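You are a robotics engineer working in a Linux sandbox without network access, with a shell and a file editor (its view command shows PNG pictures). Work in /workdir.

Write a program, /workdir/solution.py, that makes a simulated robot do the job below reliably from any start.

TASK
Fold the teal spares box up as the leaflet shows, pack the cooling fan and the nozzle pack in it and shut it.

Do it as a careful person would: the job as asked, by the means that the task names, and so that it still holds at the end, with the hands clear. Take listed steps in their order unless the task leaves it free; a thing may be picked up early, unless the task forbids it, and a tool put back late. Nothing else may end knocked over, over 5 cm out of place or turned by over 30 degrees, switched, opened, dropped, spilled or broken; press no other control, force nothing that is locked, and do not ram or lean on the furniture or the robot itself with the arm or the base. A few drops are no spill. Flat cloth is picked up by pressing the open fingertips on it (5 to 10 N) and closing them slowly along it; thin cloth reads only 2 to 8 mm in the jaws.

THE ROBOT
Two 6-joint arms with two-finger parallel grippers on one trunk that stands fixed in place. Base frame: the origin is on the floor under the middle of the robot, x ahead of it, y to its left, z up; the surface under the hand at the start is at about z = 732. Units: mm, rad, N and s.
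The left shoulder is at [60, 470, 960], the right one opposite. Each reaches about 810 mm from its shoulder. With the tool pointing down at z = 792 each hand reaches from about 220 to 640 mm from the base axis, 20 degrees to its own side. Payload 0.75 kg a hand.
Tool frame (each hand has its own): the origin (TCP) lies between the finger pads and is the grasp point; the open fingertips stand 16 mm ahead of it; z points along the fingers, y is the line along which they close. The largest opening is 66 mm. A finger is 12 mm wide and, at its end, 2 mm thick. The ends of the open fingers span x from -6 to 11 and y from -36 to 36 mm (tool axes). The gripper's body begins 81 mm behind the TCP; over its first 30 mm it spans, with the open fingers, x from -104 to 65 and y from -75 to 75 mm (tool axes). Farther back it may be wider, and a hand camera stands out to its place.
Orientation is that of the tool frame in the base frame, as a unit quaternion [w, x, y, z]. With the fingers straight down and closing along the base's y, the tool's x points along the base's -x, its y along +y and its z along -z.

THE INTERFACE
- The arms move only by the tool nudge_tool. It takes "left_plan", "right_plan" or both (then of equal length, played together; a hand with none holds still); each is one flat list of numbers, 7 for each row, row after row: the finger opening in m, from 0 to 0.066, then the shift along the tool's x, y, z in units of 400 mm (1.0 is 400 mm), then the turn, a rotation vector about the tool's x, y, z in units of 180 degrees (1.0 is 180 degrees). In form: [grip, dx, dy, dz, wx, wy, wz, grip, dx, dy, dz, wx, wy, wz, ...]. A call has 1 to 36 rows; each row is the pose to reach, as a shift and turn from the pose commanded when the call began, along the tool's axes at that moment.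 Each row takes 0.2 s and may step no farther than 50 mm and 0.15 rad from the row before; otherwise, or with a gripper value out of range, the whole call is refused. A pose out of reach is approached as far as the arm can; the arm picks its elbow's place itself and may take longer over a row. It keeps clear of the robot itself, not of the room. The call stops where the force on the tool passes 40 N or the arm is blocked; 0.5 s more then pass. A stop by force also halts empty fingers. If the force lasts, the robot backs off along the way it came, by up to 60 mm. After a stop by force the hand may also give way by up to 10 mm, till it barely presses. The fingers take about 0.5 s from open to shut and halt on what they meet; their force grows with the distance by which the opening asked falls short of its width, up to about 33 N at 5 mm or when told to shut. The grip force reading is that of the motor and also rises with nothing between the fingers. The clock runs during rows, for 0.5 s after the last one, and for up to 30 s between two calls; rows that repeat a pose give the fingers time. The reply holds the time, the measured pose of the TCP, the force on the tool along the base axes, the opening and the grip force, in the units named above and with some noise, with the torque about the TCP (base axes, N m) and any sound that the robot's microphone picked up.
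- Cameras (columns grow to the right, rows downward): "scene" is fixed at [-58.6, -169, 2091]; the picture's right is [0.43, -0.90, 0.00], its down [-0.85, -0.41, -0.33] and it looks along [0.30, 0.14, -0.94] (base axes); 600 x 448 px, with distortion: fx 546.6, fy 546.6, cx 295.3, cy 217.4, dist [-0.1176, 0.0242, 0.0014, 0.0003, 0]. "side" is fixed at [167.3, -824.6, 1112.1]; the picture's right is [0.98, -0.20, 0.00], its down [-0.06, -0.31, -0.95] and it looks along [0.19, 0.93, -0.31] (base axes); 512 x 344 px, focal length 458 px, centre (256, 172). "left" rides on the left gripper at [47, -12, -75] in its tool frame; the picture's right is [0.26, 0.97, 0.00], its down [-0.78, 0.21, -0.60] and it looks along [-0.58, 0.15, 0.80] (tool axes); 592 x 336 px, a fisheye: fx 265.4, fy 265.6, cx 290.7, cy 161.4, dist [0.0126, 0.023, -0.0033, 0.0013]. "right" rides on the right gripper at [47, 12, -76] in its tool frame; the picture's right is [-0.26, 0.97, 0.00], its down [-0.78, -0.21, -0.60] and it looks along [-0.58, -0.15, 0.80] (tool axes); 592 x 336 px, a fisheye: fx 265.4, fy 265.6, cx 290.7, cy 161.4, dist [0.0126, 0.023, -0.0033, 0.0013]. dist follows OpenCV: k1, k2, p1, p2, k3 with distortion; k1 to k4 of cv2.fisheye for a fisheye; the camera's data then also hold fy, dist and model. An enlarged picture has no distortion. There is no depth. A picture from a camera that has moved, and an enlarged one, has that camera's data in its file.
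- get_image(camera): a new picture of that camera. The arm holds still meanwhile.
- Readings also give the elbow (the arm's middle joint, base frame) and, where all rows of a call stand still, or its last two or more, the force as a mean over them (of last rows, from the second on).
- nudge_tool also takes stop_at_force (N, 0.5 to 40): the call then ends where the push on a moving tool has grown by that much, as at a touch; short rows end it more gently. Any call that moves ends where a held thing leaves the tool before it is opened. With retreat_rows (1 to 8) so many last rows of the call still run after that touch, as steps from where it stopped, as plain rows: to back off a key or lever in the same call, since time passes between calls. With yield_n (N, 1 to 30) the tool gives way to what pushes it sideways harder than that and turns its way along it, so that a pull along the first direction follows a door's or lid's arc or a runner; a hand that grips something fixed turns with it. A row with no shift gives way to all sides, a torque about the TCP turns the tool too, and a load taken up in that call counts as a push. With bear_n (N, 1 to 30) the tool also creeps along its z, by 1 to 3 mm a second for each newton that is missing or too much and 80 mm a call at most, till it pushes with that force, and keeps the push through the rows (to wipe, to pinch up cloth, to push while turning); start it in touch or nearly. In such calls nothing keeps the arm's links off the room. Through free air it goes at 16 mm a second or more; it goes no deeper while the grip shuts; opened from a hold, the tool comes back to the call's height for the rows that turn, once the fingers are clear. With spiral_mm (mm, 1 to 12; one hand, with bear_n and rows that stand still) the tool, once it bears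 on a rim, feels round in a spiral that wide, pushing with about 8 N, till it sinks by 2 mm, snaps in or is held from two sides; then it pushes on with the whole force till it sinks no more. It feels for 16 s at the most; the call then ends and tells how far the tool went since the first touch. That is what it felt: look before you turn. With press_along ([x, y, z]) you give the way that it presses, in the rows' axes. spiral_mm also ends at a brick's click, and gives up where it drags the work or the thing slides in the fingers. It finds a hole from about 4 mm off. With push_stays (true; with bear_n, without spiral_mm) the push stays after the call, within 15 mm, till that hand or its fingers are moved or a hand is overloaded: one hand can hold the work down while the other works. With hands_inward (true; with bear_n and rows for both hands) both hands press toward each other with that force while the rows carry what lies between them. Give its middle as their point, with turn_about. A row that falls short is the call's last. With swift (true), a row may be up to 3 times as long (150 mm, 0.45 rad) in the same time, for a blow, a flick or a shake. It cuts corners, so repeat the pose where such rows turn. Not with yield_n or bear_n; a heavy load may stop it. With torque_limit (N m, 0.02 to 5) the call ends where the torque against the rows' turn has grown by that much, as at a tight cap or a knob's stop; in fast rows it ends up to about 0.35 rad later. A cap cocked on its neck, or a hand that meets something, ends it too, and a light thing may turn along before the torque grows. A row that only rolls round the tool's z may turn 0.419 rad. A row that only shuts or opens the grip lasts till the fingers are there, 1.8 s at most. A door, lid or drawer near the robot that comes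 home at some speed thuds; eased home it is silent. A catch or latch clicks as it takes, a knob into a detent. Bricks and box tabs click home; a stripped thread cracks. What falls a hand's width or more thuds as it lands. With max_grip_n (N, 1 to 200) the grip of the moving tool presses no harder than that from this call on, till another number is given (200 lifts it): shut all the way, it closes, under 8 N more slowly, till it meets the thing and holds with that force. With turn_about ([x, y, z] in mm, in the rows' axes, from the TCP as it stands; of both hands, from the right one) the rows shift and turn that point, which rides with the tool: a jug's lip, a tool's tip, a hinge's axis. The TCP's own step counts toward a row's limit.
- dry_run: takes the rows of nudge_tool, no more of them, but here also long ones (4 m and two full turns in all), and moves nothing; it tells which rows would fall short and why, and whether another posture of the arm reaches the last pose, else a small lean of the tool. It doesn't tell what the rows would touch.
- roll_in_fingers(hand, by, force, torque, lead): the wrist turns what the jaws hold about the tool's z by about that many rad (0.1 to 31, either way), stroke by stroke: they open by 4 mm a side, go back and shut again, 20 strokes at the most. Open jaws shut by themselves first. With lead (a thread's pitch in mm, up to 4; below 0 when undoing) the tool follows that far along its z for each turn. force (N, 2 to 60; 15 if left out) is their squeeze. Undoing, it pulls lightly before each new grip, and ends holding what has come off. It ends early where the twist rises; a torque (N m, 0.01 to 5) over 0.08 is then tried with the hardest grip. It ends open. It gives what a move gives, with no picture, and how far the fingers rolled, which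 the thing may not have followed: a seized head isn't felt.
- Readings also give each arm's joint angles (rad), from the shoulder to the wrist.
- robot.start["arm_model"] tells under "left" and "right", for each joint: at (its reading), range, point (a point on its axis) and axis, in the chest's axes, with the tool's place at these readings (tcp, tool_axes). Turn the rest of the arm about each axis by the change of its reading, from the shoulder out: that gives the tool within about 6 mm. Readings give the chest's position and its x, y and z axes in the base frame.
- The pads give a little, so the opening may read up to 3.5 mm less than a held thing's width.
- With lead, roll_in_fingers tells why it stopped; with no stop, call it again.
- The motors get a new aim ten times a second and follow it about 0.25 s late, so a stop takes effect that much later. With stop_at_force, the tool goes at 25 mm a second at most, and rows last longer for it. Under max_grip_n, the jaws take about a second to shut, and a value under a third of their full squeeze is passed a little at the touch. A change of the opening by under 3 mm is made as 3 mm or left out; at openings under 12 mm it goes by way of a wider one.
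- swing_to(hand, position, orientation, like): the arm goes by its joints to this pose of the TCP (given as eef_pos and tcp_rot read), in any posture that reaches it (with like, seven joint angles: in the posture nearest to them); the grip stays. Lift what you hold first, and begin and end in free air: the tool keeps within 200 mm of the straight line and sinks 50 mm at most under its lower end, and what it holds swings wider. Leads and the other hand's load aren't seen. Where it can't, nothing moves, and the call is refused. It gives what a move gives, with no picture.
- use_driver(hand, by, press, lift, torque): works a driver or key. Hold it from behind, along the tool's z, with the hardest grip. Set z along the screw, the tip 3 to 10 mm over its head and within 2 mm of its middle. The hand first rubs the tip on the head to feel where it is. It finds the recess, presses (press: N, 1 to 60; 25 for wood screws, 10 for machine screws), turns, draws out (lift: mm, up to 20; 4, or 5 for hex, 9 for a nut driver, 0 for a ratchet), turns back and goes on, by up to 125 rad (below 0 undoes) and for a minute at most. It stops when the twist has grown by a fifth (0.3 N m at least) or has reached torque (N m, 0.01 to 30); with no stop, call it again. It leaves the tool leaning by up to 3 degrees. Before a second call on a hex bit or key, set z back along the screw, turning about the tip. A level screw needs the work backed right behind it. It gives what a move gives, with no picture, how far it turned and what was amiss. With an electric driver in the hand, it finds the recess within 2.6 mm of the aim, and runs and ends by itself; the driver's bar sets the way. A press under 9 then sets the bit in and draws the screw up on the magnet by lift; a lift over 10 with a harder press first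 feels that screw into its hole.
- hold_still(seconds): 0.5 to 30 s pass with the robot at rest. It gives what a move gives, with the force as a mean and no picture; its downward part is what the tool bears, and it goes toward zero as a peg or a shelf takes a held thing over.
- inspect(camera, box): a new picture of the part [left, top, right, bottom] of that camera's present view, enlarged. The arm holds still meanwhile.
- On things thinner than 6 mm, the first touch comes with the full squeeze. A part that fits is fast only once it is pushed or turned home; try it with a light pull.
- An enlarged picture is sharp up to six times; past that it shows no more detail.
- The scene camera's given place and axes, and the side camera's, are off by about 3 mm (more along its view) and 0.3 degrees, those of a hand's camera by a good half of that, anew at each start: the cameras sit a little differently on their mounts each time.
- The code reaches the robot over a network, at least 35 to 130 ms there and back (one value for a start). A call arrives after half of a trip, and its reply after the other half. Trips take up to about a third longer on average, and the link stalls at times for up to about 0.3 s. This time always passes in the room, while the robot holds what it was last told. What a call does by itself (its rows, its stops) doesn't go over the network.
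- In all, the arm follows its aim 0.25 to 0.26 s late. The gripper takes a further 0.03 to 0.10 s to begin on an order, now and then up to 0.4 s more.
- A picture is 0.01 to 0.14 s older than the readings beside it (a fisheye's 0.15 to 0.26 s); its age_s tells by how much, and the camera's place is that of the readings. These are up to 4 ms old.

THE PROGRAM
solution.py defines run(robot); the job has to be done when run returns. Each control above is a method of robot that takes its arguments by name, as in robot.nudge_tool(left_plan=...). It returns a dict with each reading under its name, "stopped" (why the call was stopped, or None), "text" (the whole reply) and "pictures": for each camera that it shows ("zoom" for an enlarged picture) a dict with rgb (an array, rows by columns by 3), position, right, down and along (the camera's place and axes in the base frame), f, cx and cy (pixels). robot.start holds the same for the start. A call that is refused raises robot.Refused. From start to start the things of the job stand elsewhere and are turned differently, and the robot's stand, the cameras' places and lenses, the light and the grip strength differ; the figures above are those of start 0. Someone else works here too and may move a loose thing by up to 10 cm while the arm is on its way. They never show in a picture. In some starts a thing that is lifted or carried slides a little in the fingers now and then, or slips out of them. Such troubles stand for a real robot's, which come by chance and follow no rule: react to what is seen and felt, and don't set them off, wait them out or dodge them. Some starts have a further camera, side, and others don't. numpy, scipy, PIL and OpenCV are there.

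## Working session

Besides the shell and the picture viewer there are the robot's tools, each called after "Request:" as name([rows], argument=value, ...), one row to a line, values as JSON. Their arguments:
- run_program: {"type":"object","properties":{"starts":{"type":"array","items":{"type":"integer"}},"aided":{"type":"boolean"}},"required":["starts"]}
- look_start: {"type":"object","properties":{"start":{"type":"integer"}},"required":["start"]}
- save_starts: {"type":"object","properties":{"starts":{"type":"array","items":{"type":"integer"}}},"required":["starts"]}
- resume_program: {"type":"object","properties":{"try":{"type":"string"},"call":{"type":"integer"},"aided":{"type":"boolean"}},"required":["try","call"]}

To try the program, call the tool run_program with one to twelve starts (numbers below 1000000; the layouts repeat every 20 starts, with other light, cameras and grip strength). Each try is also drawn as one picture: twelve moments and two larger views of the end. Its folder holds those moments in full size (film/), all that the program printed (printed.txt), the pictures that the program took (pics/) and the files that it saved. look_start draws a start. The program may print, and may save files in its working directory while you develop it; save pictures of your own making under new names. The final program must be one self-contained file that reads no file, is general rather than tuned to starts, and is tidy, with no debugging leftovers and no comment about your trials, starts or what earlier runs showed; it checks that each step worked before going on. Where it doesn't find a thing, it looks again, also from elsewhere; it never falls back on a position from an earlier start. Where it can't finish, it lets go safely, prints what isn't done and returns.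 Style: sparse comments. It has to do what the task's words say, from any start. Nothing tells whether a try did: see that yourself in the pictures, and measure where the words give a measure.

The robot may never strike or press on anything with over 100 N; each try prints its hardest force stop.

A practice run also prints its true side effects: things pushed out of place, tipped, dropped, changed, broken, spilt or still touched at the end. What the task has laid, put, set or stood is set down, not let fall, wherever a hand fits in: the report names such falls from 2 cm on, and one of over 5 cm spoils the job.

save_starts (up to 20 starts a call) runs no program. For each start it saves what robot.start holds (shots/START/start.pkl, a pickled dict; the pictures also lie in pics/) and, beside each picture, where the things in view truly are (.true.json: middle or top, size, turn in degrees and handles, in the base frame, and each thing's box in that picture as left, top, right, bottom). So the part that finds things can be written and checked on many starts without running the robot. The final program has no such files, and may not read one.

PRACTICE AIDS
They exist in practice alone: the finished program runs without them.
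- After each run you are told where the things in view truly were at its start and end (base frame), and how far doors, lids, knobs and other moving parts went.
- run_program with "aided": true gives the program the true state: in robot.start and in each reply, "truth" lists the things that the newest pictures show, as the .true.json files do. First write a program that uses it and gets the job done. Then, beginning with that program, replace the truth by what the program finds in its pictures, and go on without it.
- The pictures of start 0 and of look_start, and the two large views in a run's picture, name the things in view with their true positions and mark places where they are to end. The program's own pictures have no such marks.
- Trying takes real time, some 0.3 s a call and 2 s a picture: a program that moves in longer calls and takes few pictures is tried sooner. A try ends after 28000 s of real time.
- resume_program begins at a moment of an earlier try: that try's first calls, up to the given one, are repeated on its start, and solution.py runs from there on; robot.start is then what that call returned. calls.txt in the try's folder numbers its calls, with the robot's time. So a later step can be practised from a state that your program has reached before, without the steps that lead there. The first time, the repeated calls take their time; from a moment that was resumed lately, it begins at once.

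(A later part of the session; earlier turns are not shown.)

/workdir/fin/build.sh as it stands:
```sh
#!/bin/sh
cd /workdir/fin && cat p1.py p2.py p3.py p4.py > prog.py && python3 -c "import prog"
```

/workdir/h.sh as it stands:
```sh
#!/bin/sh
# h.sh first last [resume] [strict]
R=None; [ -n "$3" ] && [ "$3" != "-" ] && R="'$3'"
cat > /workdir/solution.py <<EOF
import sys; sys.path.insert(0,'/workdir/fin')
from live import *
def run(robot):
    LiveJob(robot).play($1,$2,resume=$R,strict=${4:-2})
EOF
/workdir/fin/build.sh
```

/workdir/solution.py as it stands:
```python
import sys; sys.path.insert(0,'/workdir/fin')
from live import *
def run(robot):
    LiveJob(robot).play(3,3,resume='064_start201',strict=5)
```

```bash
cd /workdir; sed -n 1,300p fin/p4.py
```

```text
def lid_frame(frame, slope):
    """The frame of the lid, at its crease, with the back wall raised by slope."""
    return frame.sub((0, 71.6, HALF_CARD), Rx(slope)).sub((0, 53, 0))


def on_flap(lid, fold, grip=0, out=16, pull=0):
    """A grip on the flap from beyond its free edge."""
    return lid.sub((0, 133, 0), Rx(fold)).pose((0, out, 0), Rx(90), grip, (0, pull, 0))


def on_far_side(frame, grip=0, z=24, down=0, forward=0):
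    return frame.sub((-86.5, 18, HALF_CARD), Ry(2)).pose((0, 0, z), aim(-90, 62), grip, (0, -forward, -down))


class Folder(Bench):
    def expect(self, angles):
        self.box = self.box.bent(angles)

    def fold_side(self, su, attempt):
        """Lift the side's edge by friction, get a finger under it and bend it far past upright."""
        holder, worker = (self.lid_arm, self.front_arm)[::su]
        self.bring(FOR_SIDES + X * (0, 20 * su, -24, 10 * su, -12)[attempt])
        self.press(holder, (20, -20, 3), (100, 90, 110, 120), (52, 47, 58), 18, turn=90 + 90 * su)
        holding, across = holder.goal, -su * self.box.frame.axes[:, 0]

        def finger(p, ramp, force=(0, 0, 0)):
            crease = self.box.frame.sub(axes=Rz(90 + 90 * su)).sub((-86.5, 10, HALF_CARD))
            return crease.pose(p, Ry(ramp) @ aim(-90, pitch), 66, force, (8.5, -33, 16))

        def lift(angle, push, ahead=0):
            inward, up = Ry(angle)[:, 0], Ry(angle)[:, 2]
            return finger(ahead * X - 53 * inward, angle / 2 - 8,
                          push * inward + np.interp(angle, (0, 5, 20), (-2, 0.5, 2)) * up)

        def arc(angle, push=3):
            inward, up = Ry(angle)[:, 0], Ry(angle)[:, 2]
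            depth = (Ry(70)[:, 0] if angle < 70 else inward) * min(9, 3 + angle / 4)
            return finger(-53 * inward - HALF_CARD * up + depth + Y * np.interp(angle, (40, 120), (0, 25)), -15,
                          push * min(angle / 60, 1) * up + np.interp(angle, (20, 50), (5, 0)) * inward)

        def outline(choice):
            nonlocal pitch
            pitch = choice
            return [finger((-60, 0, 50), -8), finger((-60, 0, 0), -15), arc(60), arc(141), arc(70).but(Z * 50)]

        pitch, = worker.choose(outline, (62, 55, 70, 48, 78))
        self.go(worker, finger((-60, 0, 50), -8), speed=180, turn=45)
        for push in np.array([9, 11, 13]) + attempt:
            self.go(worker, finger((-60, 0, 0), -8), finger((-60, 0, 0), -8, -3 * Z), speed=60)
            self.go(worker, lift(0, 3), speed=20)
            if worker.miss @ across < -4.5:
                self.go(worker, finger((-63, 0, 0), -8), finger((-63, 0, 28), -8))
                raise Failed('the finger was stopped short of the card')
            self.move({worker: [lift(0, push)], holder: [holding.but(force=holding.force - across * push / 2.5)]},
                      speed=20)
            ahead = np.clip(worker.miss @ across - 2, 0, 4)
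            self.go(worker, *(lift(angle, push, ahead) for angle in np.linspace(0, 32, 7)), speed=50, hold=0)
            caught = worker.miss @ across < 9
            self.move({worker: [finger((-62, 0, 28), -8)], holder: [holding]}, speed=80)
            self.look()
            if caught:
                break
        self.go(worker, finger((-60, 0, 20), -15), finger((-60, 0, 0), -15), finger((-60, 0, 0), -15, -2 * Z),
                speed=60)
        self.go(worker, arc(6), speed=25)
        self.go(worker, *map(arc, np.linspace(6, 141, 14)), speed=45)
        self.wait(8)
        self.go(worker, *(arc(angle, 0) for angle in np.linspace(141, 68, 6)), speed=70)
        self.expect({f'{ENDS[su]} side': 82})

    def fold_ear(self, su, sv, attempt):
        """Sweep an ear inward with one finger, then pinch it against its side so that it stays in."""
        holder, worker = (self.front_arm, self.lid_arm)[::sv]
        self.bring(FOR_FRONT, 12)
        self.press(holder, (0, 106, 3), (-90, -80, -100), (60, 52, 68, 76), 14, above=80, turn=90 + 90 * sv)
        corner = self.box.frame.sub(axes=np.diag([-su, -sv, 1])).sub((-86.5, -68.3, 0))

        def path(pitch, steep, lean):
            def outer(u, v, z=9, grip=66):
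                return corner.pose((u, v, z), Ry(-7) @ aim(90, pitch), grip, point=(7, grip / 2, 16))

            def inner(u, v, heading, grip, z=11):
                return corner.pose((u, v, z), Ry(lean) @ aim(heading, steep), grip, point=(2.5, -grip / 2, 16))
            gap = 18 - min(attempt, 2)
            return [outer(-22, -42, 75), outer(-22, -42, 25), outer(-8, -43), outer(4, -44), outer(20, -40),
                    outer(33, -28, 9, 52), outer(41, -10, 10, 46), outer(42, 2, 11, 46), outer(38, -30, 11, 46),
                    outer(34, -56, 12, 46), inner(24, -54, 88, 56), inner(27, -36, 88, 56), inner(37, -18, 88, 66),
                    inner(41, 0, 85, 66), inner(41, 8, 84, 62), inner(39, 20, 84, 50), inner(31, 31, 85, 34),
                    inner(gap - HALF_CARD, 38, 86, gap), inner(30, 31, 85, 34), inner(40, 16, 85, 46),
                    inner(42, -10, 85, 58), inner(42, -12, 85, 62, 80)]

        poses = path(*worker.choose(path, (62, 56, 68, 50, 75, 82), (66, 60, 72, 54, 80), (0, 4, 8)))
        self.go(worker, poses[0], speed=180, turn=45)
        self.go(worker, *poses[1:11], speed=70)
        self.go(worker, *poses[11:15], speed=60)
        self.go(worker, *poses[15:18], speed=40)
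        self.wait(7)
        self.go(worker, *poses[18:], speed=60)
        self.expect({f'{ENDS[su]} {WALLS[sv]} ear': 95})

    def hold_far_side(self):
        self.go(self.lid_arm, on_far_side(self.box.frame, 40, 90), speed=180, turn=45)
        self.confirm()
        self.go(self.lid_arm, on_far_side(self.box.frame, 40, 90), on_far_side(self.box.frame, 40), speed=80)
        self.take_card(self.lid_arm)
        self.expect({'far side': 91})

    def raise_front(self, attempt):
        """Tip the box back, slip the fingers under the front wall, and raise and curl it."""
        holder, worker = self.lid_arm, self.front_arm
        self.bring(FOR_FRONT, 12)
        self.hold_far_side()
        box = self.box.frame
        crease = box.sub((-25, -71.6, HALF_CARD), Rz(90))

        def tips(x, z, force=(0, 0, 0), pitch=42):
            return crease.pose((x, 0, z), aim(0, pitch), 24, force)

        def arc(angle):
            c, s = cs(angle)
            radius = np.interp(angle, (10, 55), (92, 76))
            return tips(-radius * c, radius * s, min(angle / 10, 3) * np.array([s, 0, c]))

        def curl(fold, push):
            pitch, panel = 42 + fold / 10, crease.sub((0, 0, 53), Ry(fold))
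            gap = HALF_CARD + 5.5 * abs(cs(fold - pitch)[1])
            return panel.pose((-gap, 0, 16), aim(0, pitch - fold), 24, (push, 0, np.interp(fold, (60, 100), (0, 5))))

        self.go(worker, tips(-135, 70), speed=180, turn=45)
        self.move({holder: [on_far_side(box.about((0, 71.6, 4), Rx(-11 - 2 * attempt)))],
                   worker: [tips(-135, 15)]}, speed=50, turn=15)
        self.go(worker, tips(-97, 15), speed=60)
        self.go(holder, on_far_side(box), on_far_side(box, down=14), speed=40, turn=15)
        self.go(worker, *map(arc, np.linspace(10, 82, 10)), speed=60)
        for fold, push in ((0, 6), (20, 10), (45, 12), (70, 14), (88, 15), (102, 15)):
            self.move({worker: [curl(fold, push)], holder: [on_far_side(box, down=14, forward=4)]}, speed=15, hold=0)
        self.wait(6)
        self.move({worker: [tips(18, 75, pitch=48), tips(-2, 102), tips(-50, 118)], holder: [on_far_side(box)]},
                  speed=60)
        self.expect({'front wall': 49, 'wall top': 47})

    def press_tabs_home(self, clamp):
        """Press on the inner edge of the wall's top, which is found by feel, till both tabs click."""
        arm, v = self.lid_arm, -65.5
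        for _ in range(7):
            self.look()
            axes, slid_off = self.box.frame.axes, False
            touch = self.box.frame.pose((-70, v, 58), aim(-100, 64, -20), 0)
            aside = touch.but(axes @ (0, 45, 40))
            self.go(arm, aside, touch.but(Z * 20), touch.but(Z * 10), turn=40, hold=2)
            arm.trim()
            self.go(arm, touch, speed=25, hold=0)
            with suppress(Failed):
                for force in (7, 14, 20, 26, 31):
                    self.move({arm: [touch.but(force=axes @ (0, -0.2, -1) * force)],
                               self.front_arm: [clamp.but(force=-Z * min(force, 14))]}, hold=4)
                    slid_off = arm.miss[2] < -9
                    if slid_off or self.rig.clicks >= 2:
                        break
            self.move({arm: [touch.but(axes @ (0, 20 * slid_off, 5)), aside], self.front_arm: [clamp]})
            if self.rig.clicks >= 2:
                return
            v += -2.5 if slid_off else 2

    def lock_front(self, attempt):
        """Draw the inner wall over, pinch it to the front wall, and press it down till its tabs click."""
        holder, worker = self.lid_arm, self.front_arm
        if self.box['wall top'] < 25:
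            self.raise_front(attempt)
            self.clear()
        self.bring(FOR_FRONT, 50)
        self.hold_far_side()
        self.box = self.box.moved(FOR_LOCK)
        self.go(holder, on_far_side(self.box.frame, down=2), on_far_side(self.box.frame, down=8), speed=50, turn=15)
        self.look()
        face = self.box.frame.sub((8, -71.6 - HALF_CARD, HALF_CARD), Rz(90))

        def astride(x, z, ramp, grip):
            return face.pose((x, 0, z), Ry(ramp) @ aim(90, 62 - ramp / 3), grip, point=(5, grip / 2, 16))

        narrow = [(-99, 91, -25, 44), (-89, 57, -25, 44), (-34, 57, -25, 44), (-18, 55, -22, 44), (-11, 47, -20, 44)]
        wide = [(-68, 91, -35, 66), (-56, 36, -35, 66), (0, 36, -35, 66)]
        approach = [astride(*pose) for pose in (wide if self.box['inner wall'] > 25 else narrow)]
        clamp = face.pose((0, -28, 24), aim(90, 54), 0, point=(5, 5, 16))
        self.go(worker, *approach[:2], speed=150, turn=45)
        self.go(worker, *approach[2:], speed=50)
        self.go(worker, astride(0, 38, -16, 42), astride(0, 24, -10, 42), speed=40)
        self.go(worker, astride(0, 14, -4, 35), astride(0, 6, 0, 30), astride(0, 5, 0, 24), speed=18, hold=3)
        self.go(worker, astride(0, 8, 0, 12).but(grip=24), speed=15, hold=2)
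        self.go(worker, worker.goal.but(grip=3), hold=5)
        self.go(worker, worker.goal.but(grip=17), hold=3)
        self.go(worker, clamp.but(grip=17), speed=30)
        self.go(worker, clamp, hold=5, max_grip_n=12)
        self.expect({'front wall': 90, 'wall top': 72, 'inner wall': 108, 'near side': 88, 'far side': 88,
                     'near front ear': 90, 'far front ear': 90})
        self.go(holder, holder.goal.but(), holder.goal.but(grip=30), holder.goal.but(Z * 70, 30))
        if 6 < worker.width < 13:
            with suppress(Failed):
                self.press_tabs_home(clamp)
        self.clear(holder)
        self.go(worker, clamp.but(grip=24), hold=3, max_grip_n=200)
        self.go(worker, astride(0, 24, -10, 42), *(astride(*pose) for pose in wide[::-1]), speed=70)
        self.expect({'wall top': 90, 'inner wall': 90} if self.rig.clicks else {'wall top': 46, 'inner wall': 60})

    def seat_front(self, attempt):
        """Press the wall's top down flat, so that the tabs are right home."""
        self.bring(FOR_LID, 25)
        fixed = {'front wall', 'wall top', 'inner wall', 'near side', 'far side', 'near front ear', 'far front ear'}
        self.expect(dict.fromkeys(fixed, 90))
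        self.loose -= fixed
        self.press(self.front_arm, (0, -68, 56), (90,), (88, 82, 76), 26, grip=50, above=40)
        self.wait(2)
        if self.rig.clicks < 2:
            raise Failed('the tabs have not clicked')

    def raise_back(self, attempt):
        """Tip the box by its front wall, take the flap, and pull the lid and the back wall upright."""
        holder, worker = self.front_arm, self.lid_arm
        self.bring(FOR_LID, 12)
        box, rest = self.box.frame, self.box['back wall']

        def clasp(tilt, grip=0, z=14, push=0):
            frame = box.about((0, -73, 1), Rx(tilt)).sub((8, -68.3, 0), Rz(90))
            return frame.pose((0, 0, z), aim(90, 62), grip, (0, 0, -push))

        def lid(tilt, slope):
            return lid_frame(box.about((0, -73, 1), Rx(tilt)), slope)

        def arc(slope, pull=0):
            return on_flap(lid(0, slope), np.interp(slope, (45, 97), (0, -10)), pull=pull)

        tilt = max(22 - 0.7 * rest, 0)
        self.move({holder: [clasp(0, 40, 90)], worker: [on_flap(lid(tilt, rest - 2), 8, 66, 90).but(Z * 60)]},
                  speed=180, turn=45)
        self.confirm(8)
        self.move({holder: [clasp(0, 40)], worker: [on_flap(lid(tilt, rest - 2), 8, 66, 90)]}, speed=80)
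        self.take_card(holder, 5, 14)
        self.go(holder, clasp(tilt), turn=15)
        self.go(worker, on_flap(lid(tilt, rest - 2), 8, 66), speed=80)
        self.go(worker, worker.goal.but(grip=0), hold=4)
        if worker.width < 0.8:
            self.go(worker, on_flap(lid(tilt, rest - 2), 8, 66, 90))
            self.go(holder, clasp(0), turn=15)
            raise Failed('the flap is not in the grip')
        shares, slope = np.linspace(1, 0, 5), max(38, rest)
        self.move({holder: [clasp(tilt * t) for t in shares] + [clasp(0, push=10)],
                   worker: [on_flap(lid(tilt * t, slope + (rest - slope) * t), 8 * t, pull=1) for t in shares]},
                  speed=60, turn=15)
        self.go(worker, *(arc(angle, 2) for angle in np.linspace(slope, 97, 9)), speed=90)
        self.wait(7)
        self.go(worker, *map(arc, np.linspace(97, 44, 6)), speed=110)
        self.go(worker, worker.goal.but(grip=50), on_flap(lid(0, 44), 0, 56, 90))
        self.expect({'back wall': 42})
        self.loose.add('lid')

    def hold_floor(self):
        self.bring(FOR_LID, 25)
        self.press(self.front_arm, (0, -10, 3), (90, 100, 80, 110), (68, 64, 76), 20, above=90)

    def slope(self):
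        """The back wall's angle at which a straight lid would have its end where the real one has."""
        return self.box['back wall'] + 0.7 * self.box['lid']

    def fold_wing(self, su, attempt):
        """Turn a wing up in the grip, then push it over and pinch it to the lid so that it stays upright."""
        worker = self.lid_arm
        self.hold_floor()
        c, s = cs(9)
        R = np.array([[su * c, 0, -s], [-su * s, 0, -c], [0, su, 0]])
        gap, start = 19.5 - min(attempt, 2), self.box[f'{ENDS[su]} wing']

        def crease(lift=0):
            return lid_frame(self.box.frame, self.slope() + lift).sub(axes=np.diag([su, 1, 1])).sub((82, 0, 0))

        def grip(fold, opening=0, along=90, lift=0):
            return crease(lift).pose(Ry(-fold) @ (27, along, 0), Ry(-fold) @ R, opening)

        def upper(u, height, opening, roll, along=90):
            return crease().pose((u, along, height), Ry(roll) @ R, opening, point=(2.5, su * opening / 2, 16))

        self.go(worker, on_flap(lid_frame(self.box.frame, self.slope()), 0, 56, 90), speed=180, turn=45)
        if start < 35:
            self.go(worker, grip(start, 56, 150), speed=120)
            self.go(worker, grip(start, 56), speed=80)
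            self.take_card(worker)
            self.go(worker, *(grip(fold, lift=min(fold / 15, 3)) for fold in np.linspace(start, 102, 5)), turn=35)
            self.wait(3)
            self.go(worker, grip(78, lift=2), grip(55), grip(55, 30), grip(55, 30, 142), turn=35)
        self.go(worker, upper(54, 30, 50, 8, 142), upper(54, 30, 56, 8), turn=45)
        self.go(worker, upper(15, 33, 58, 8), upper(-6, 33, 58, 6), upper(-20, 33, 44, 3), upper(-32, 32, 34, 0),
                speed=40)
        self.go(worker, upper(-38, gap - HALF_CARD, gap, 0), speed=20, hold=3)
        self.wait(7)
        self.go(worker, upper(-36, 52, 58, 0), upper(-36, 52, 58, 0, 150), speed=60)
        self.expect({f'{ENDS[su]} wing': 92})

    def fold_flap(self, attempt):
        worker = self.lid_arm
        self.hold_floor()
        start = self.box['flap']
```

```bash
cd /workdir; sed -n 300,570p fin/p4.py
```

```text
        start = self.box['flap']

        def grip(fold, opening=0, out=24):
            give = 8 * min((fold - start) / 60, 1)
            return on_flap(lid_frame(self.box.frame, self.slope() - give), fold, opening, out)

        self.go(worker, grip(start, 56, 90), speed=180, turn=45)
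        self.go(worker, grip(start, 56), speed=100)
        self.take_card(worker)
        self.go(worker, *map(grip, np.linspace(start, 98, 5)), turn=35)
        self.wait(7)
        self.go(worker, grip(80), grip(60), grip(60, 30), grip(60, 30, 80), turn=35)
        self.expect({'back wall': 32, 'lid': 0, 'flap': 57})

    def shut(self, attempt):
        """One hand swings the lid over from behind; the other holds the box and then tucks the flap in."""
        holder, worker = self.front_arm, self.lid_arm
        self.bring(FOR_LID, 25)
        self.press(holder, (0, -68, 56), (90,), (45,), 16, grip=50, above=60)

        def upper(x, z, pitch, grip=56, force=(0, 0, 0)):
            crease = self.box.frame.sub((0, 71.6, HALF_CARD), Rz(-90))
            return crease.pose((x, 0, z), aim(0, pitch, 90), grip, force, (2.5, grip / 2 + HALF_CARD, 16))

        def behind(slope, along, gap, grip=56):
            c, s = cs(slope)
            return upper(-along * c - gap * s, along * s - gap * c, 42, grip)

        def over(slope, grip=56, push=0, down=0):
            (c, s), pitch = cs(slope), np.interp(slope, (3, 16, 37, 70), (80, 68, 50, 45))
            return upper(52 * c - HALF_CARD * s, 53 + 52 * s + HALF_CARD * c, pitch, grip, (push, 0, -down))

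        def tuck(slope, fold, gap=0, push=0):
            pitch = np.interp(fold - slope, (20, 80), (50, 38))
            flap = self.box.frame.sub((0, 71.6, 54.5), Rx(180 - slope)).sub((0, 133, 0), Rx(fold))
            gap += HALF_CARD + 5.5 * abs(cs(fold - slope + pitch)[0])
            return Pose(flap.at((0, 23, -gap)), self.box.frame.axes @ aim(90, pitch), 50, flap.axes[:, 2] * push)

        def shift(v, z):
            return self.box.frame.axes @ (0, v, z)

        self.go(worker, upper(-240, 170, 60), upper(-225, 70, 42), speed=150, turn=45)
        if self.box['lid'] < 25:
            self.go(worker, *(behind(slope, 174, 2 + 12 * max(np.tan(np.radians(64 - slope)), 0))
                              for slope in np.linspace(min(24, self.slope() - 8), 66, 6)), speed=80)
            self.go(worker, behind(76, 145, 2), behind(84, 120, 2), behind(91, 103, 1), speed=70)
            self.go(worker, over(78), over(70, 58), over(52, 58), over(37, 58), speed=35)
        else:
            self.go(worker, behind(35, 90, 0, 0), behind(50, 60, 4, 0), behind(70, 54, 3, 0), behind(93, 48, 2, 0),
                    speed=60)
            self.go(worker, upper(-3, 59, 42, 14), upper(10, 68, 45, 24), over(37, 58), speed=35)
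        self.go(holder, holder.goal.but(), holder.goal.but(shift(-45, 30)), tuck(37, 56).but(shift(-55, 15)))
        self.expect({'back wall': 90, 'lid': 48})
        self.look()
        self.go(holder, tuck(37, 56, 14))
        stages = ((36, 60, 0, 0), (32, 76, 3, 2), (27, 93, 5, 4), (22, 105, 6, 5), (16, 106, 6, 6))
        self.move({holder: [tuck(slope, fold, 0, push) for slope, fold, push, _ in stages],
                   worker: [over(slope, 56, push, down) for slope, _, push, down in stages]}, speed=22, hold=2)
        for down in (6, 10, 14):
            self.go(worker, over(13, 56, 3, down), speed=30, hold=2)
            if worker.miss[2] < 3:
                break
        self.go(holder, holder.goal.but(shift(-30, 25)), speed=40)
        for down in (2, 5, 8, 12):
            self.go(worker, over(4, down=down), speed=30, hold=2)
            if worker.miss[2] < 1.5:
                break
        self.wait(7)
        self.expect({'back wall': 88, 'lid': 90, 'flap': 88, 'near back ear': 90, 'far back ear': 90})

    def level_lid(self, attempt):
        """Press with one finger on the wall's top and the other on the lid."""
        self.bring(FOR_LID, 40)
        self.press(self.front_arm, (0, -55, 56), (180,), (78, 70, 86, 62), 16, grip=24, above=40)
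        self.wait(7)


class Job(Folder):
    def __init__(self, robot):
        super().__init__(robot)
        self.things = [Thing('cooling fan', (40, 40, 20), blackness, 0.32),
                       Thing('nozzle pack', (56, 38, 18), yellowness, 0.4)]

    def locate(self, thing):
        views = self.views()
        for _, place, _ in thing.candidates(next(views)):
            if thing.find(self.overview(place[None], 90), place):
                return
        _, place, _, view = max(((*next(thing.candidates(view)), view) for view in views), key=itemgetter(0))
        if not thing.find(view, place):
            raise Failed(f'the {thing.name} was not found')

    def carry(self, thing, target, pitches, height):
        """Take a thing where it lies and set it down at the target, passing over things up to height."""
        arm, card = self.arm_for(thing), self.box.edge_points()[::3]

        def path(quarters, pitch):
            take = Pose(thing.place + Z * 10, aim(thing.heading + 90 * quarters, pitch), 66, point=(2.5, 0, 10))
            put = Pose(target + Z * 10, aim(0, pitch), 0, point=take.point)
            hover = take.but(Z * max(95, height - 25) + 40 * unit(take.R[:, 0] * (1, 1, 0)))
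            return [arm.in_reach(hover), take, arm.in_reach(take.but(Z * height, 0)), put.but(Z * height), put]

        def room(choice, points):
            hover, take, *_ = path(*choice)
            return min(hand_gap(pose, points) for pose in (hover, *(take.but(Z * up) for up in (0, 35, 70, 105))))

        def merit(choice):
            quarters, pitch = choice
            ease = arm.ease([arm.goal, *path(*choice)])
            awkward = abs(wrap(thing.heading + 90 * quarters - 30 * arm.sign)) / 60
            return min(ease, room(choice, card) / 2 - 7) - awkward - thing.size[1 - quarters % 2] / 4 + pitch / 20

        def check_grip(*widths):
            if np.abs(np.subtract(widths, arm.width)).min() > 6:
                raise Failed(f'the {thing.name} is not in the grip')

        choice, before = max(product(range(4), pitches), key=merit), thing.heading
        if room(choice, card[card[:, 2] > TABLE + 60]) < 1:
            raise Failed(f'the lid hangs over the {thing.name}')
        self.approach(arm, path(*choice)[0], hold=3)
        if not thing.find(Shot(self.rig, arm).view(), thing.place):
            raise Failed(f'the {thing.name} was moved')
        period = 90 if thing.size[0] == thing.size[1] else 180
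        thing.heading = before + (thing.heading - before + period / 2) % period - period / 2
        _, take, lifted, above, put = path(*choice)
        self.rig.plan({arm: [take, lifted, above, put]})
        self.go(arm, arm.in_reach(take.but(Z * 80)), take, speed=80, hold=2)
        self.go(arm, take.but(grip=0), hold=4)
        check_grip(*thing.size)
        held = arm.width
        try:
            self.go(arm, lifted, speed=120)
            check_grip(held)
            self.go(arm, above, put.but(Z * 25), speed=140, turn=45)
            check_grip(held)
            self.go(arm, put, put.but(force=-Z * 3), speed=35, hold=2)
            check_grip(held)
        except Failed:
            if arm.width > 10:
                self.go(arm, arm.goal.but(Z * (lifted.p[2] - arm.goal.p[2])), lifted, take.but(grip=0), speed=80)
            raise
        self.go(arm, put.but(grip=min(held + 10, 66)), hold=3)
        self.go(arm, arm.goal.but(Z * 80))
        thing.place = target

    def arm_for(self, thing):
        return min(self.rig.arms, key=lambda arm: norm(thing.place - arm.shoulder))

    def clearance(self, places):
        """The distance from all that the blank is going to sweep."""
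        stops = np.linspace([self.box.place, *STOPS[:-1]], STOPS, 6).reshape(-1, 3)
        swept = np.vstack([self.box.moved(place).edge_points()[::2, :2] for place in stops])
        return cKDTree(swept).query(places[..., :2])[0]

    def set_aside(self, thing):
        """Move a thing to the nearest free spot on the table that the blank will not cover."""
        self.clear()
        places, free, _ = table_top(self.overview(), self.box)
        free |= norm(places - thing.place[:2]) < 45
        room = cv2.distanceTransform(free.astype(np.uint8), cv2.DIST_L2, 5) * 2.5
        outreach = norm(places - self.arm_for(thing).shoulder[:2])
        margins = room - 42, self.clearance(places) - 62, 585 - outreach, places[..., 0] - 290
        merit = np.min(margins, 0).clip(None, 8) - norm(places - thing.place[:2]) / 50
        spot = places[np.unravel_index(merit.argmax(), merit.shape)]
        self.carry(thing, np.array([*spot, TABLE]), (85, 75, 65, 55), 25)

    def make_room(self, thing, attempt):
        self.locate(thing)
        if self.clearance(thing.place) < 48:
            self.set_aside(thing)
            self.locate(thing)
            if self.clearance(thing.place) < 40:
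                raise Failed(f'the {thing.name} is still in the way')

    def pack(self, thing, attempt):
        if attempt == 2:
            if self.arm_for(thing) is self.lid_arm:
                self.bring(FOR_LID + 130 * Y, 25)
            self.locate(thing)
            self.set_aside(thing)
        self.bring(FOR_LID, 25)
        self.locate(thing)
        over_lid = self.arm_for(thing) is self.lid_arm
        other, = (each for each in self.things if each is not thing)
        spots = self.box.frame.at([(-22, -8, 3), (38, 15, 3)])[::-1 if over_lid else 1]
        spot = max(spots, key=lambda spot: min(norm(spot - other.place), 48))
        self.carry(thing, spot, (85, 76, 68), 175 if over_lid else 75)
        if not self.is_packed(thing):
            raise Failed(f'the {thing.name} is not seen in the middle of the box')

    def is_packed(self, thing):
        self.take_stock()
        box = self.box.frame
        found = thing.find(self.overview(box.origin[None], 110), box.origin, 100)
        return found and np.all(np.abs(box.local(thing.place)[:2]) < (56, 38))

    def check_contents(self, attempt):
        for thing in self.things:
            if not self.is_packed(thing):
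                self.pack(thing, attempt)

    def steps(self):
        """Each step's name, what does it, and the range that each crease must then be in."""
        steps = [(f'make room for the blank beside the {thing.name}', partial(self.make_room, thing), {})
                 for thing in self.things]
        steps += [(f'fold up the {ENDS[su]} side', partial(self.fold_side, su), {f'{ENDS[su]} side': (72, 100)})
                  for su in (-1, 1)]
        steps += [(f'fold in the {ENDS[su]} {WALLS[sv]} ear', partial(self.fold_ear, su, sv),
                   {f'{ENDS[su]} {WALLS[sv]} ear': (84, 112)}) for sv in (-1, 1) for su in (-1, 1)]
        steps += [('raise the front wall', self.raise_front, {'front wall': (30, 95)}),
                  ('lock the inner wall', self.lock_front, {'front wall': (83, 97)}),
                  ('press the tabs home', self.seat_front, {}),
                  ('raise the back wall', self.raise_back, {'back wall': (28, 70)})]
        steps += [(f'fold the {ENDS[su]} wing', partial(self.fold_wing, su), {f'{ENDS[su]} wing': (86, 112)})
                  for su in (1, -1)]
        steps += [('fold the flap', self.fold_flap, {'back wall': (15, 70), 'flap': (42, 85)})]
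        steps += [(f'pack the {thing.name}', partial(self.pack, thing), {}) for thing in self.things]
        return steps + [('check the contents', self.check_contents, {}),
                        ('shut the lid', self.shut, {'back wall': (80, 100), 'lid': (76, 115)}),
                        ('press the lid level', self.level_lid, {'back wall': (82, 100), 'lid': (84, 115)})]

    def carry_out(self, name, action, ranges):
        for attempt in range(5):
            troubles = []
            try:
                action(attempt)
            except Failed as failure:
                troubles.append(str(failure))
            self.take_stock(*ranges)
            wrong = [f'the {crease} is at {self.box[crease]:.0f} degrees' for crease, (low, high) in ranges.items()
                     if not low - attempt <= self.box[crease] <= high + attempt]
            if not (wrong if ranges else troubles):
                return
            print(f'Could not {name}: {", ".join(troubles + wrong)}.')
        raise GaveUp(f'could not {name}')

    def prepare(self):
        """Find the box, calibrate on it, and map the ground within reach on which the things may lie."""
        self.find_blank()
        self.calibrate()
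        places, top, hidden = table_top(self.overview(), self.box)
        blank = cKDTree(self.box.edge_points()[:, :2]).query(places)[0] < 25
        disc = cv2.getStructuringElement(cv2.MORPH_ELLIPSE, (45, 45))
        ground = cv2.morphologyEx((top | blank | hidden).astype(np.uint8), cv2.MORPH_CLOSE, disc) > 0
        outreach = np.min([norm(places - arm.shoulder[:2]) for arm in self.rig.arms], 0)
        for thing in self.things:
            thing.ground = cKDTree(places[ground & (outreach < 690)])

    def do(self):
        left = self.steps()
        try:
            self.prepare()
            while left:
                self.carry_out(*left[0])
                left.pop(0)
            print('The box is folded, packed and shut.')
        except (Failed, GaveUp) as trouble:
            print(f'Stopped: {trouble}. Not done: {", ".join(name for name, _, _ in left)}.')
            for arm in self.rig.arms:
                with suppress(Failed):
                    self.clear(arm)


def run(robot):
    Job(robot).do()
```

```bash
cd /workdir; ./h.sh 0 19 - 5; cat solution.py
```

```text
import sys; sys.path.insert(0,'/workdir/fin')
from live import *
def run(robot):
    LiveJob(robot).play(0,19,resume=None,strict=5)
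```

Request:
run_program(starts=[210,211,212,213,214,215,216,217,218,219], aided=true)

```text
start 210: the program ran to its end; ended at 873 s after 428 calls; force stops 0; side effects: none; picture: runs/072_start210/film.png
truly, at the start (base frame, mm): teal spares box middle [396.0, 102.0, 733.0], turned -172.0 degrees; cooling fan middle [367.0, 375.0, 742.0], turned -71.0 degrees; teal spares box inside top [396.0, 101.0, 735.0], turned -172.0 degrees; nozzle pack middle [433.0, -303.0, 741.0], turned 179.0 degrees; teal spares box right lid wing middle [323.0, -105.0, 733.0], turned to 0.0 degrees (shut 90.0, open 0.0); teal spares box inner wall middle [374.0, 258.0, 733.0], turned to -0.0 degrees (shut 90.0, open 0.0); teal spares box wall top middle [378.0, 229.0, 733.0], turned to -0.0 degrees (shut 90.0, open 0.0); teal spares box right back ear middle [298.0, -10.0, 733.0], turned to 0.0 degrees (shut 90.0, open 0.0); teal spares box front wall middle [382.0, 200.0, 733.0], turned to -0.0 degrees (shut 90.0, open 0.0); teal spares box lid middle [424.0, -87.0, 733.0], turned to -0.0 degrees (shut 90.0, open 0.0); teal spares box back wall middle [410.0, 5.0, 733.0], turned to -0.0 degrees (shut 90.0, open 0.0); teal spares box left front ear middle [494.0, 215.0, 733.0], turned to -0.0 degrees (shut 90.0, open 0.0); teal spares box lid flap middle [436.0, -174.0, 733.0], turned to 0.0 degrees (shut 90.0, open 0.0); teal spares box right front ear middle [270.0, 183.0, 733.0], turned to -0.0 degrees (shut 90.0, open 0.0); teal spares box right side middle [284.0, 86.0, 733.0], turned to -0.0 degrees (shut 90.0, open 0.0); teal spares box left lid wing middle [525.0, -75.0, 733.0], turned to 0.0 degrees (shut 90.0, open 0.0)
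truly, at the end (base frame, mm): teal spares box middle [410.0, -2.0, 733.0], turned -176.0 degrees; cooling fan middle [430.0, 6.0, 745.0], turned 2.0 degrees; teal spares box inside top [410.0, -4.0, 735.0], turned -176.0 degrees; nozzle pack middle [576.0, -240.0, 741.0], turned 89.0 degrees; teal spares box right lid wing middle [341.0, -171.0, 818.0], turned to 94.1 degrees (shut 90.0, open 0.0); teal spares box lid flap middle [426.0, -228.0, 858.0], turned to 56.4 degrees (shut 90.0, open 0.0); teal spares box right back ear middle [357.0, -72.0, 760.0], turned to 94.9 degrees (shut 90.0, open 0.0); teal spares box right front ear middle [347.0, 62.0, 760.0], turned to 89.6 degrees (shut 90.0, open 0.0); teal spares box right side middle [323.0, -9.0, 760.0], turned to 89.8 degrees (shut 90.0, open 0.0); teal spares box lid middle [422.0, -173.0, 800.0], turned to -0.3 degrees (shut 90.0, open 0.0); teal spares box wall top middle [405.0, 66.0, 787.0], turned to 87.5 degrees (shut 90.0, open 0.0); teal spares box front wall middle [404.0, 69.0, 760.0], turned to 89.5 degrees (shut 90.0, open 0.0); teal spares box inner wall middle [405.0, 62.0, 761.0], turned to 91.7 degrees (shut 90.0, open 0.0); teal spares box back wall middle [416.0, -96.0, 748.0], turned to 33.8 degrees (shut 90.0, open 0.0)
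truly, parts that move: teal spares box right lid wing turns from 90 (shut) to 0 (open) degrees: 0 at the start, -0.1 to 161 on the way, 94.1 at the end; teal spares box inner wall turns from 90 (shut) to 0 (open) degrees: -0 at the start, -0 to 116.6 on the way, 91.7 at the end; teal spares box wall top turns from 90 (shut) to 0 (open) degrees: -0 at the start, -0 to 89.6 on the way, 87.5 at the end; teal spares box right back ear turns from 90 (shut) to 0 (open) degrees: 0 at the start, -9.8 to 162.2 on the way, 94.9 at the end; teal spares box front wall turns from 90 (shut) to 0 (open) degrees: -0 at the start, -0.1 to 91.3 on the way, 89.5 at the end; teal spares box lid turns from 90 (shut) to 0 (open) degrees: -0 at the start, -0.8 to 12.3 on the way, -0.3 at the end; teal spares box back wall turns from 90 (shut) to 0 (open) degrees: -0 at the start, -0.9 to 90.6 on the way, 33.8 at the end; teal spares box left front ear turns from 90 (shut) to 0 (open) degrees: -0 at the start, -7.9 to 163.5 on the way, 89.6 at the end
Could not pack the nozzle pack: the nozzle pack is not in the grip.
Could not pack the nozzle pack: the lid hangs over the nozzle pack.
Could not pack the nozzle pack: the nozzle pack was moved.
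Could not pack the nozzle pack: the nozzle pack was moved.
Could not pack the nozzle pack: the nozzle pack was moved.
GAVE UP at 16 could not pack the nozzle pack

start 211: the program ran to its end; ended at 970 s after 453 calls; force stops 0; side effects: none; picture: runs/072_start211/film.png
truly, at the start (base frame, mm): teal spares box middle [477.0, 160.0, 733.0], turned -175.0 degrees; cooling fan middle [462.0, 442.0, 742.0], turned 92.0 degrees; teal spares box inside top [478.0, 158.0, 735.0], turned -175.0 degrees; nozzle pack middle [366.0, -181.0, 741.0], turned 151.0 degrees; teal spares box right lid wing middle [391.0, -42.0, 733.0], turned to 0.0 degrees (shut 90.0, open 0.0); teal spares box right back ear middle [373.0, 54.0, 733.0], turned to 0.0 degrees (shut 90.0, open 0.0); teal spares box lid middle [493.0, -31.0, 733.0], turned to -0.0 degrees (shut 90.0, open 0.0); teal spares box back wall middle [485.0, 62.0, 733.0], turned to -0.0 degrees (shut 90.0, open 0.0); teal spares box right side middle [365.0, 151.0, 733.0], turned to -0.0 degrees (shut 90.0, open 0.0); teal spares box lid flap middle [500.0, -119.0, 733.0], turned to 0.0 degrees (shut 90.0, open 0.0); teal spares box inner wall middle [465.0, 317.0, 733.0], turned to -0.0 degrees (shut 90.0, open 0.0); teal spares box wall top middle [467.0, 288.0, 733.0], turned to -0.0 degrees (shut 90.0, open 0.0); teal spares box right front ear middle [357.0, 248.0, 733.0], turned to -0.0 degrees (shut 90.0, open 0.0); teal spares box front wall middle [470.0, 258.0, 733.0], turned to -0.0 degrees (shut 90.0, open 0.0); teal spares box left lid wing middle [595.0, -26.0, 733.0], turned to 0.0 degrees (shut 90.0, open 0.0); teal spares box left back ear middle [598.0, 72.0, 733.0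], turned to 0.0 degrees (shut 90.0, open 0.0)
truly, at the end (base frame, mm): teal spares box middle [400.0, 20.0, 733.0], turned -176.0 degrees; cooling fan middle [424.0, 30.0, 745.0], turned 91.0 degrees; teal spares box inside top [400.0, 19.0, 735.0], turned -176.0 degrees; nozzle pack middle [363.0, 1.0, 744.0], turned -179.0 degrees; teal spares box right front ear middle [338.0, 85.0, 760.0], turned to 89.6 degrees (shut 90.0, open 0.0); teal spares box right side middle [314.0, 14.0, 760.0], turned to 89.8 degrees (shut 90.0, open 0.0); teal spares box right back ear middle [348.0, -51.0, 760.0], turned to 91.4 degrees (shut 90.0, open 0.0); teal spares box right lid wing middle [319.0, 10.0, 763.0], turned to 91.8 degrees (shut 90.0, open 0.0); teal spares box wall top middle [396.0, 89.0, 787.0], turned to 86.3 degrees (shut 90.0, open 0.0); teal spares box front wall middle [395.0, 92.0, 760.0], turned to 89.5 degrees (shut 90.0, open 0.0); teal spares box inner wall middle [396.0, 85.0, 761.0], turned to 93.0 degrees (shut 90.0, open 0.0); teal spares box lid flap middle [396.0, 80.0, 758.0], turned to 85.0 degrees (shut 90.0, open 0.0); stepper driver middle [390.0, -405.0, 752.0], turned -90.0 degrees; teal spares box back wall middle [405.0, -52.0, 760.0], turned to 88.0 degrees (shut 90.0, open 0.0); teal spares box lid middle [401.0, 13.0, 783.0], turned to 94.7 degrees (shut 90.0, open 0.0); stepper driver middle [390.0, -460.0, 752.0], turned 0.0 degrees
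truly, parts that move: teal spares box right lid wing turns from 90 (shut) to 0 (open) degrees: 0 at the start, 0 to 156.7 on the way, 91.8 at the end; teal spares box right back ear turns from 90 (shut) to 0 (open) degrees: 0 at the start, -12.6 to 162.6 on the way, 91.4 at the end; teal spares box lid turns from 90 (shut) to 0 (open) degrees: -0 at the start, -1.1 to 94.8 on the way, 94.7 at the end; teal spares box back wall turns from 90 (shut) to 0 (open) degrees: -0 at the start, -1.2 to 90.7 on the way, 88 at the end; teal spares box right side turns from 90 (shut) to 0 (open) degrees: -0 at the start, -0 to 140.8 on the way, 89.8 at the end; teal spares box lid flap turns from 90 (shut) to 0 (open) degrees: 0 at the start, -10.2 to 124.4 on the way, 85 at the end; teal spares box inner wall turns from 90 (shut) to 0 (open) degrees: -0 at the start, -0 to 115.6 on the way, 93 at the end; teal spares box wall top turns from 90 (shut) to 0 (open) degrees: -0 at the start, -0 to 88.4 on the way, 86.3 at the end
Could not press the lid level: the lid is at 6 degrees.
Could not press the lid level: the lid is at 7 degrees.
Could not press the lid level: the lid is at 7 degrees.
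Could not press the lid level: the box cannot be made out, the lid is at 13 degrees.
Could not press the lid level: the box cannot be made out, the lid is at 4 degrees.
GAVE UP at 19 could not press the lid level

start 212: the program ran to its end; ended at 850 s after 396 calls; force stops 0; side effects: none; picture: runs/072_start212/film.png
truly, at the start (base frame, mm): teal spares box middle [383.0, 12.0, 733.0], turned 166.0 degrees; cooling fan middle [305.0, 316.0, 742.0], turned -106.0 degrees; teal spares box inside top [382.0, 11.0, 735.0], turned 166.0 degrees; nozzle pack middle [529.0, -315.0, 741.0], turned -128.0 degrees; teal spares box inner wall middle [421.0, 165.0, 733.0], turned to -0.0 degrees (shut 90.0, open 0.0); teal spares box wall top middle [414.0, 137.0, 733.0], turned to -0.0 degrees (shut 90.0, open 0.0); teal spares box front wall middle [407.0, 108.0, 733.0], turned to -0.0 degrees (shut 90.0, open 0.0); teal spares box right front ear middle [297.0, 135.0, 733.0], turned to -0.0 degrees (shut 90.0, open 0.0); teal spares box back wall middle [358.0, -83.0, 733.0], turned to -0.0 degrees (shut 90.0, open 0.0); teal spares box lid middle [336.0, -173.0, 733.0], turned to -0.0 degrees (shut 90.0, open 0.0); teal spares box right back ear middle [249.0, -54.0, 733.0], turned to 0.0 degrees (shut 90.0, open 0.0); teal spares box right lid wing middle [236.0, -151.0, 733.0], turned to 0.0 degrees (shut 90.0, open 0.0); teal spares box left front ear middle [516.0, 79.0, 733.0], turned to -0.0 degrees (shut 90.0, open 0.0); teal spares box left back ear middle [468.0, -110.0, 733.0], turned to 0.0 degrees (shut 90.0, open 0.0); teal spares box left lid wing middle [434.0, -201.0, 733.0], turned to 0.0 degrees (shut 90.0, open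 0.0); teal spares box lid flap middle [314.0, -259.0, 733.0], turned to 0.0 degrees (shut 90.0, open 0.0)
truly, at the end (base frame, mm): teal spares box middle [402.0, 5.0, 733.0], turned -177.0 degrees; cooling fan middle [427.0, 13.0, 745.0], turned -90.0 degrees; teal spares box inside top [403.0, 4.0, 735.0], turned -177.0 degrees; nozzle pack middle [361.0, -13.0, 744.0], turned -180.0 degrees; teal spares box right front ear middle [341.0, 70.0, 760.0], turned to 89.6 degrees (shut 90.0, open 0.0); teal spares box right back ear middle [349.0, -65.0, 760.0], turned to 91.6 degrees (shut 90.0, open 0.0); teal spares box right side middle [316.0, 0.0, 760.0], turned to 89.3 degrees (shut 90.0, open 0.0); teal spares box right lid wing middle [321.0, -3.0, 766.0], turned to 91.7 degrees (shut 90.0, open 0.0); teal spares box wall top middle [399.0, 74.0, 787.0], turned to 86.5 degrees (shut 90.0, open 0.0); teal spares box front wall middle [398.0, 77.0, 760.0], turned to 89.5 degrees (shut 90.0, open 0.0); teal spares box inner wall middle [399.0, 70.0, 761.0], turned to 92.7 degrees (shut 90.0, open 0.0); teal spares box lid flap middle [399.0, 65.0, 764.0], turned to 87.4 degrees (shut 90.0, open 0.0); teal spares box back wall middle [407.0, -67.0, 760.0], turned to 87.8 degrees (shut 90.0, open 0.0); teal spares box lid middle [403.0, -2.0, 786.0], turned to 92.4 degrees (shut 90.0, open 0.0); stepper driver middle [390.0, -455.0, 752.0], turned -90.0 degrees
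truly, parts that move: teal spares box inner wall turns from 90 (shut) to 0 (open) degrees: -0 at the start, -0 to 109.8 on the way, 92.7 at the end; teal spares box wall top turns from 90 (shut) to 0 (open) degrees: -0 at the start, -0 to 93.3 on the way, 86.5 at the end; teal spares box front wall turns from 90 (shut) to 0 (open) degrees: -0 at the start, -0.1 to 91.3 on the way, 89.5 at the end; teal spares box right front ear turns from 90 (shut) to 0 (open) degrees: -0 at the start, -9.3 to 161.3 on the way, 89.6 at the end; teal spares box back wall turns from 90 (shut) to 0 (open) degrees: -0 at the start, -1.2 to 90.7 on the way, 87.8 at the end; teal spares box lid turns from 90 (shut) to 0 (open) degrees: -0 at the start, -1.3 to 92.4 on the way, 92.4 at the end; teal spares box right back ear turns from 90 (shut) to 0 (open) degrees: 0 at the start, -9.3 to 162.5 on the way, 91.6 at the end; teal spares box right lid wing turns from 90 (shut) to 0 (open) degrees: 0 at the start, 0 to 159.8 on the way, 91.7 at the end
done up to 19 real 1023

start 213: the program ran to its end; ended at 842 s after 390 calls; force stops 0; side effects: none; picture: runs/072_start213/film.png
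truly, at the start (base frame, mm): teal spares box middle [449.0, 37.0, 733.0], turned 164.0 degrees; cooling fan middle [482.0, 395.0, 742.0], turned 17.0 degrees; teal spares box inside top [449.0, 36.0, 735.0], turned 164.0 degrees; nozzle pack middle [574.0, -229.0, 741.0], turned -13.0 degrees; teal spares box right lid wing middle [297.0, -121.0, 733.0], turned to 0.0 degrees (shut 90.0, open 0.0); teal spares box lid middle [396.0, -147.0, 733.0], turned to -0.0 degrees (shut 90.0, open 0.0); teal spares box right back ear middle [313.0, -25.0, 733.0], turned to 0.0 degrees (shut 90.0, open 0.0); teal spares box back wall middle [422.0, -57.0, 733.0], turned to -0.0 degrees (shut 90.0, open 0.0); teal spares box lid flap middle [371.0, -231.0, 733.0], turned to 0.0 degrees (shut 90.0, open 0.0); teal spares box left lid wing middle [493.0, -178.0, 733.0], turned to 0.0 degrees (shut 90.0, open 0.0); teal spares box right side middle [340.0, 69.0, 733.0], turned to -0.0 degrees (shut 90.0, open 0.0); teal spares box left back ear middle [530.0, -88.0, 733.0], turned to 0.0 degrees (shut 90.0, open 0.0); teal spares box right front ear middle [368.0, 162.0, 733.0], turned to -0.0 degrees (shut 90.0, open 0.0); teal spares box inner wall middle [493.0, 189.0, 733.0], turned to -0.0 degrees (shut 90.0, open 0.0); teal spares box wall top middle [485.0, 160.0, 733.0], turned to -0.0 degrees (shut 90.0, open 0.0); teal spares box front wall middle [476.0, 132.0, 733.0], turned to -0.0 degrees (shut 90.0, open 0.0)
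truly, at the end (base frame, mm): teal spares box middle [411.0, 11.0, 733.0], turned -176.0 degrees; cooling fan middle [433.0, 21.0, 745.0], turned 4.0 degrees; teal spares box inside top [411.0, 9.0, 735.0], turned -176.0 degrees; nozzle pack middle [371.0, -10.0, 744.0], turned 0.0 degrees; teal spares box right front ear middle [349.0, 75.0, 760.0], turned to 89.6 degrees (shut 90.0, open 0.0); teal spares box right back ear middle [359.0, -62.0, 760.0], turned to 90.2 degrees (shut 90.0, open 0.0); teal spares box right side middle [325.0, 4.0, 760.0], turned to 89.8 degrees (shut 90.0, open 0.0); teal spares box right lid wing middle [330.0, 0.0, 764.0], turned to 90.4 degrees (shut 90.0, open 0.0); teal spares box wall top middle [406.0, 79.0, 787.0], turned to 86.9 degrees (shut 90.0, open 0.0); teal spares box front wall middle [405.0, 82.0, 760.0], turned to 89.5 degrees (shut 90.0, open 0.0); teal spares box inner wall middle [406.0, 75.0, 761.0], turned to 92.3 degrees (shut 90.0, open 0.0); teal spares box lid flap middle [406.0, 71.0, 759.0], turned to 85.2 degrees (shut 90.0, open 0.0); teal spares box back wall middle [416.0, -62.0, 760.0], turned to 87.8 degrees (shut 90.0, open 0.0); teal spares box lid middle [411.0, 4.0, 784.0], turned to 94.6 degrees (shut 90.0, open 0.0)
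truly, parts that move: teal spares box right lid wing turns from 90 (shut) to 0 (open) degrees: 0 at the start, -0.2 to 152.3 on the way, 90.4 at the end; teal spares box lid turns from 90 (shut) to 0 (open) degrees: -0 at the start, -2.5 to 94.6 on the way, 94.6 at the end; teal spares box right back ear turns from 90 (shut) to 0 (open) degrees: 0 at the start, -12 to 161.6 on the way, 90.2 at the end; teal spares box back wall turns from 90 (shut) to 0 (open) degrees: -0 at the start, -1.3 to 90.7 on the way, 87.8 at the end; teal spares box lid flap turns from 90 (shut) to 0 (open) degrees: 0 at the start, -9.4 to 128 on the way, 85.2 at the end; teal spares box left lid wing turns from 90 (shut) to 0 (open) degrees: 0 at the start, 0 to 158.4 on the way, 93.9 at the end; teal spares box right side turns from 90 (shut) to 0 (open) degrees: -0 at the start, -0 to 140.5 on the way, 89.8 at the end; teal spares box left back ear turns from 90 (shut) to 0 (open) degrees: 0 at the start, -7.7 to 162.2 on the way, 95 at the end
done up to 19 real 1023

start 214: the program ran to its end; ended at 889 s after 426 calls; force stops 0; side effects: none; picture: runs/072_start214/film.png
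truly, at the start (base frame, mm): teal spares box middle [457.0, 20.0, 733.0], turned -176.0 degrees; cooling fan middle [682.0, 379.0, 742.0], turned 87.0 degrees; teal spares box inside top [457.0, 18.0, 735.0], turned -176.0 degrees; nozzle pack middle [530.0, -344.0, 741.0], turned -165.0 degrees; teal spares box inner wall middle [445.0, 177.0, 733.0], turned to -0.0 degrees (shut 90.0, open 0.0); teal spares box wall top middle [448.0, 148.0, 733.0], turned to -0.0 degrees (shut 90.0, open 0.0); teal spares box right front ear middle [337.0, 108.0, 733.0], turned to -0.0 degrees (shut 90.0, open 0.0); teal spares box front wall middle [450.0, 118.0, 733.0], turned to -0.0 degrees (shut 90.0, open 0.0); teal spares box right lid wing middle [371.0, -182.0, 733.0], turned to 0.0 degrees (shut 90.0, open 0.0); teal spares box right back ear middle [352.0, -86.0, 733.0], turned to 0.0 degrees (shut 90.0, open 0.0); teal spares box lid middle [472.0, -171.0, 733.0], turned to -0.0 degrees (shut 90.0, open 0.0); teal spares box lid flap middle [479.0, -259.0, 733.0], turned to 0.0 degrees (shut 90.0, open 0.0); teal spares box back wall middle [465.0, -78.0, 733.0], turned to -0.0 degrees (shut 90.0, open 0.0); teal spares box right side middle [344.0, 11.0, 733.0], turned to -0.0 degrees (shut 90.0, open 0.0); teal spares box left front ear middle [563.0, 126.0, 733.0], turned to -0.0 degrees (shut 90.0, open 0.0); teal spares box left lid wing middle [574.0, -166.0, 733.0], turned to 0.0 degrees (shut 90.0, open 0.0)
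truly, at the end (base frame, mm): teal spares box middle [402.0, 7.0, 733.0], turned -176.0 degrees; cooling fan middle [426.0, 15.0, 745.0], turned 93.0 degrees; teal spares box inside top [403.0, 5.0, 735.0], turned -176.0 degrees; nozzle pack middle [364.0, -13.0, 744.0], turned 178.0 degrees; teal spares box right front ear middle [341.0, 71.0, 760.0], turned to 89.6 degrees (shut 90.0, open 0.0); teal spares box right back ear middle [349.0, -65.0, 760.0], turned to 89.9 degrees (shut 90.0, open 0.0); teal spares box right side middle [316.0, 1.0, 760.0], turned to 89.3 degrees (shut 90.0, open 0.0); teal spares box right lid wing middle [322.0, -2.0, 766.0], turned to 93.0 degrees (shut 90.0, open 0.0); teal spares box wall top middle [398.0, 75.0, 787.0], turned to 87.6 degrees (shut 90.0, open 0.0); teal spares box front wall middle [398.0, 78.0, 760.0], turned to 89.5 degrees (shut 90.0, open 0.0); teal spares box inner wall middle [398.0, 71.0, 761.0], turned to 91.7 degrees (shut 90.0, open 0.0); teal spares box lid flap middle [399.0, 67.0, 764.0], turned to 87.2 degrees (shut 90.0, open 0.0); teal spares box back wall middle [407.0, -66.0, 760.0], turned to 87.7 degrees (shut 90.0, open 0.0); teal spares box lid middle [403.0, 0.0, 786.0], turned to 92.5 degrees (shut 90.0, open 0.0)
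truly, parts that move: teal spares box inner wall turns from 90 (shut) to 0 (open) degrees: -0 at the start, -0 to 112.7 on the way, 91.7 at the end; teal spares box wall top turns from 90 (shut) to 0 (open) degrees: -0 at the start, -0 to 89.7 on the way, 87.6 at the end; teal spares box right front ear turns from 90 (shut) to 0 (open) degrees: -0 at the start, -14.1 to 161.9 on the way, 89.6 at the end; teal spares box front wall turns from 90 (shut) to 0 (open) degrees: -0 at the start, -0.1 to 91.2 on the way, 89.5 at the end; teal spares box right lid wing turns from 90 (shut) to 0 (open) degrees: 0 at the start, -0.5 to 158.5 on the way, 93 at the end; teal spares box right back ear turns from 90 (shut) to 0 (open) degrees: 0 at the start, -14.1 to 160.1 on the way, 89.9 at the end; teal spares box lid turns from 90 (shut) to 0 (open) degrees: -0 at the start, -1.2 to 92.5 on the way, 92.5 at the end; teal spares box lid flap turns from 90 (shut) to 0 (open) degrees: 0 at the start, -10.4 to 123.1 on the way, 87.2 at the end
Could not pack the cooling fan: the cooling fan is not in the grip.
Could not pack the cooling fan: the left hand cannot reach [729. 366. 764.].
done up to 19 real 1111

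start 215: the program ran to its end; ended at 817 s after 386 calls; force stops 0; side effects: none; picture: runs/072_start215/film.png
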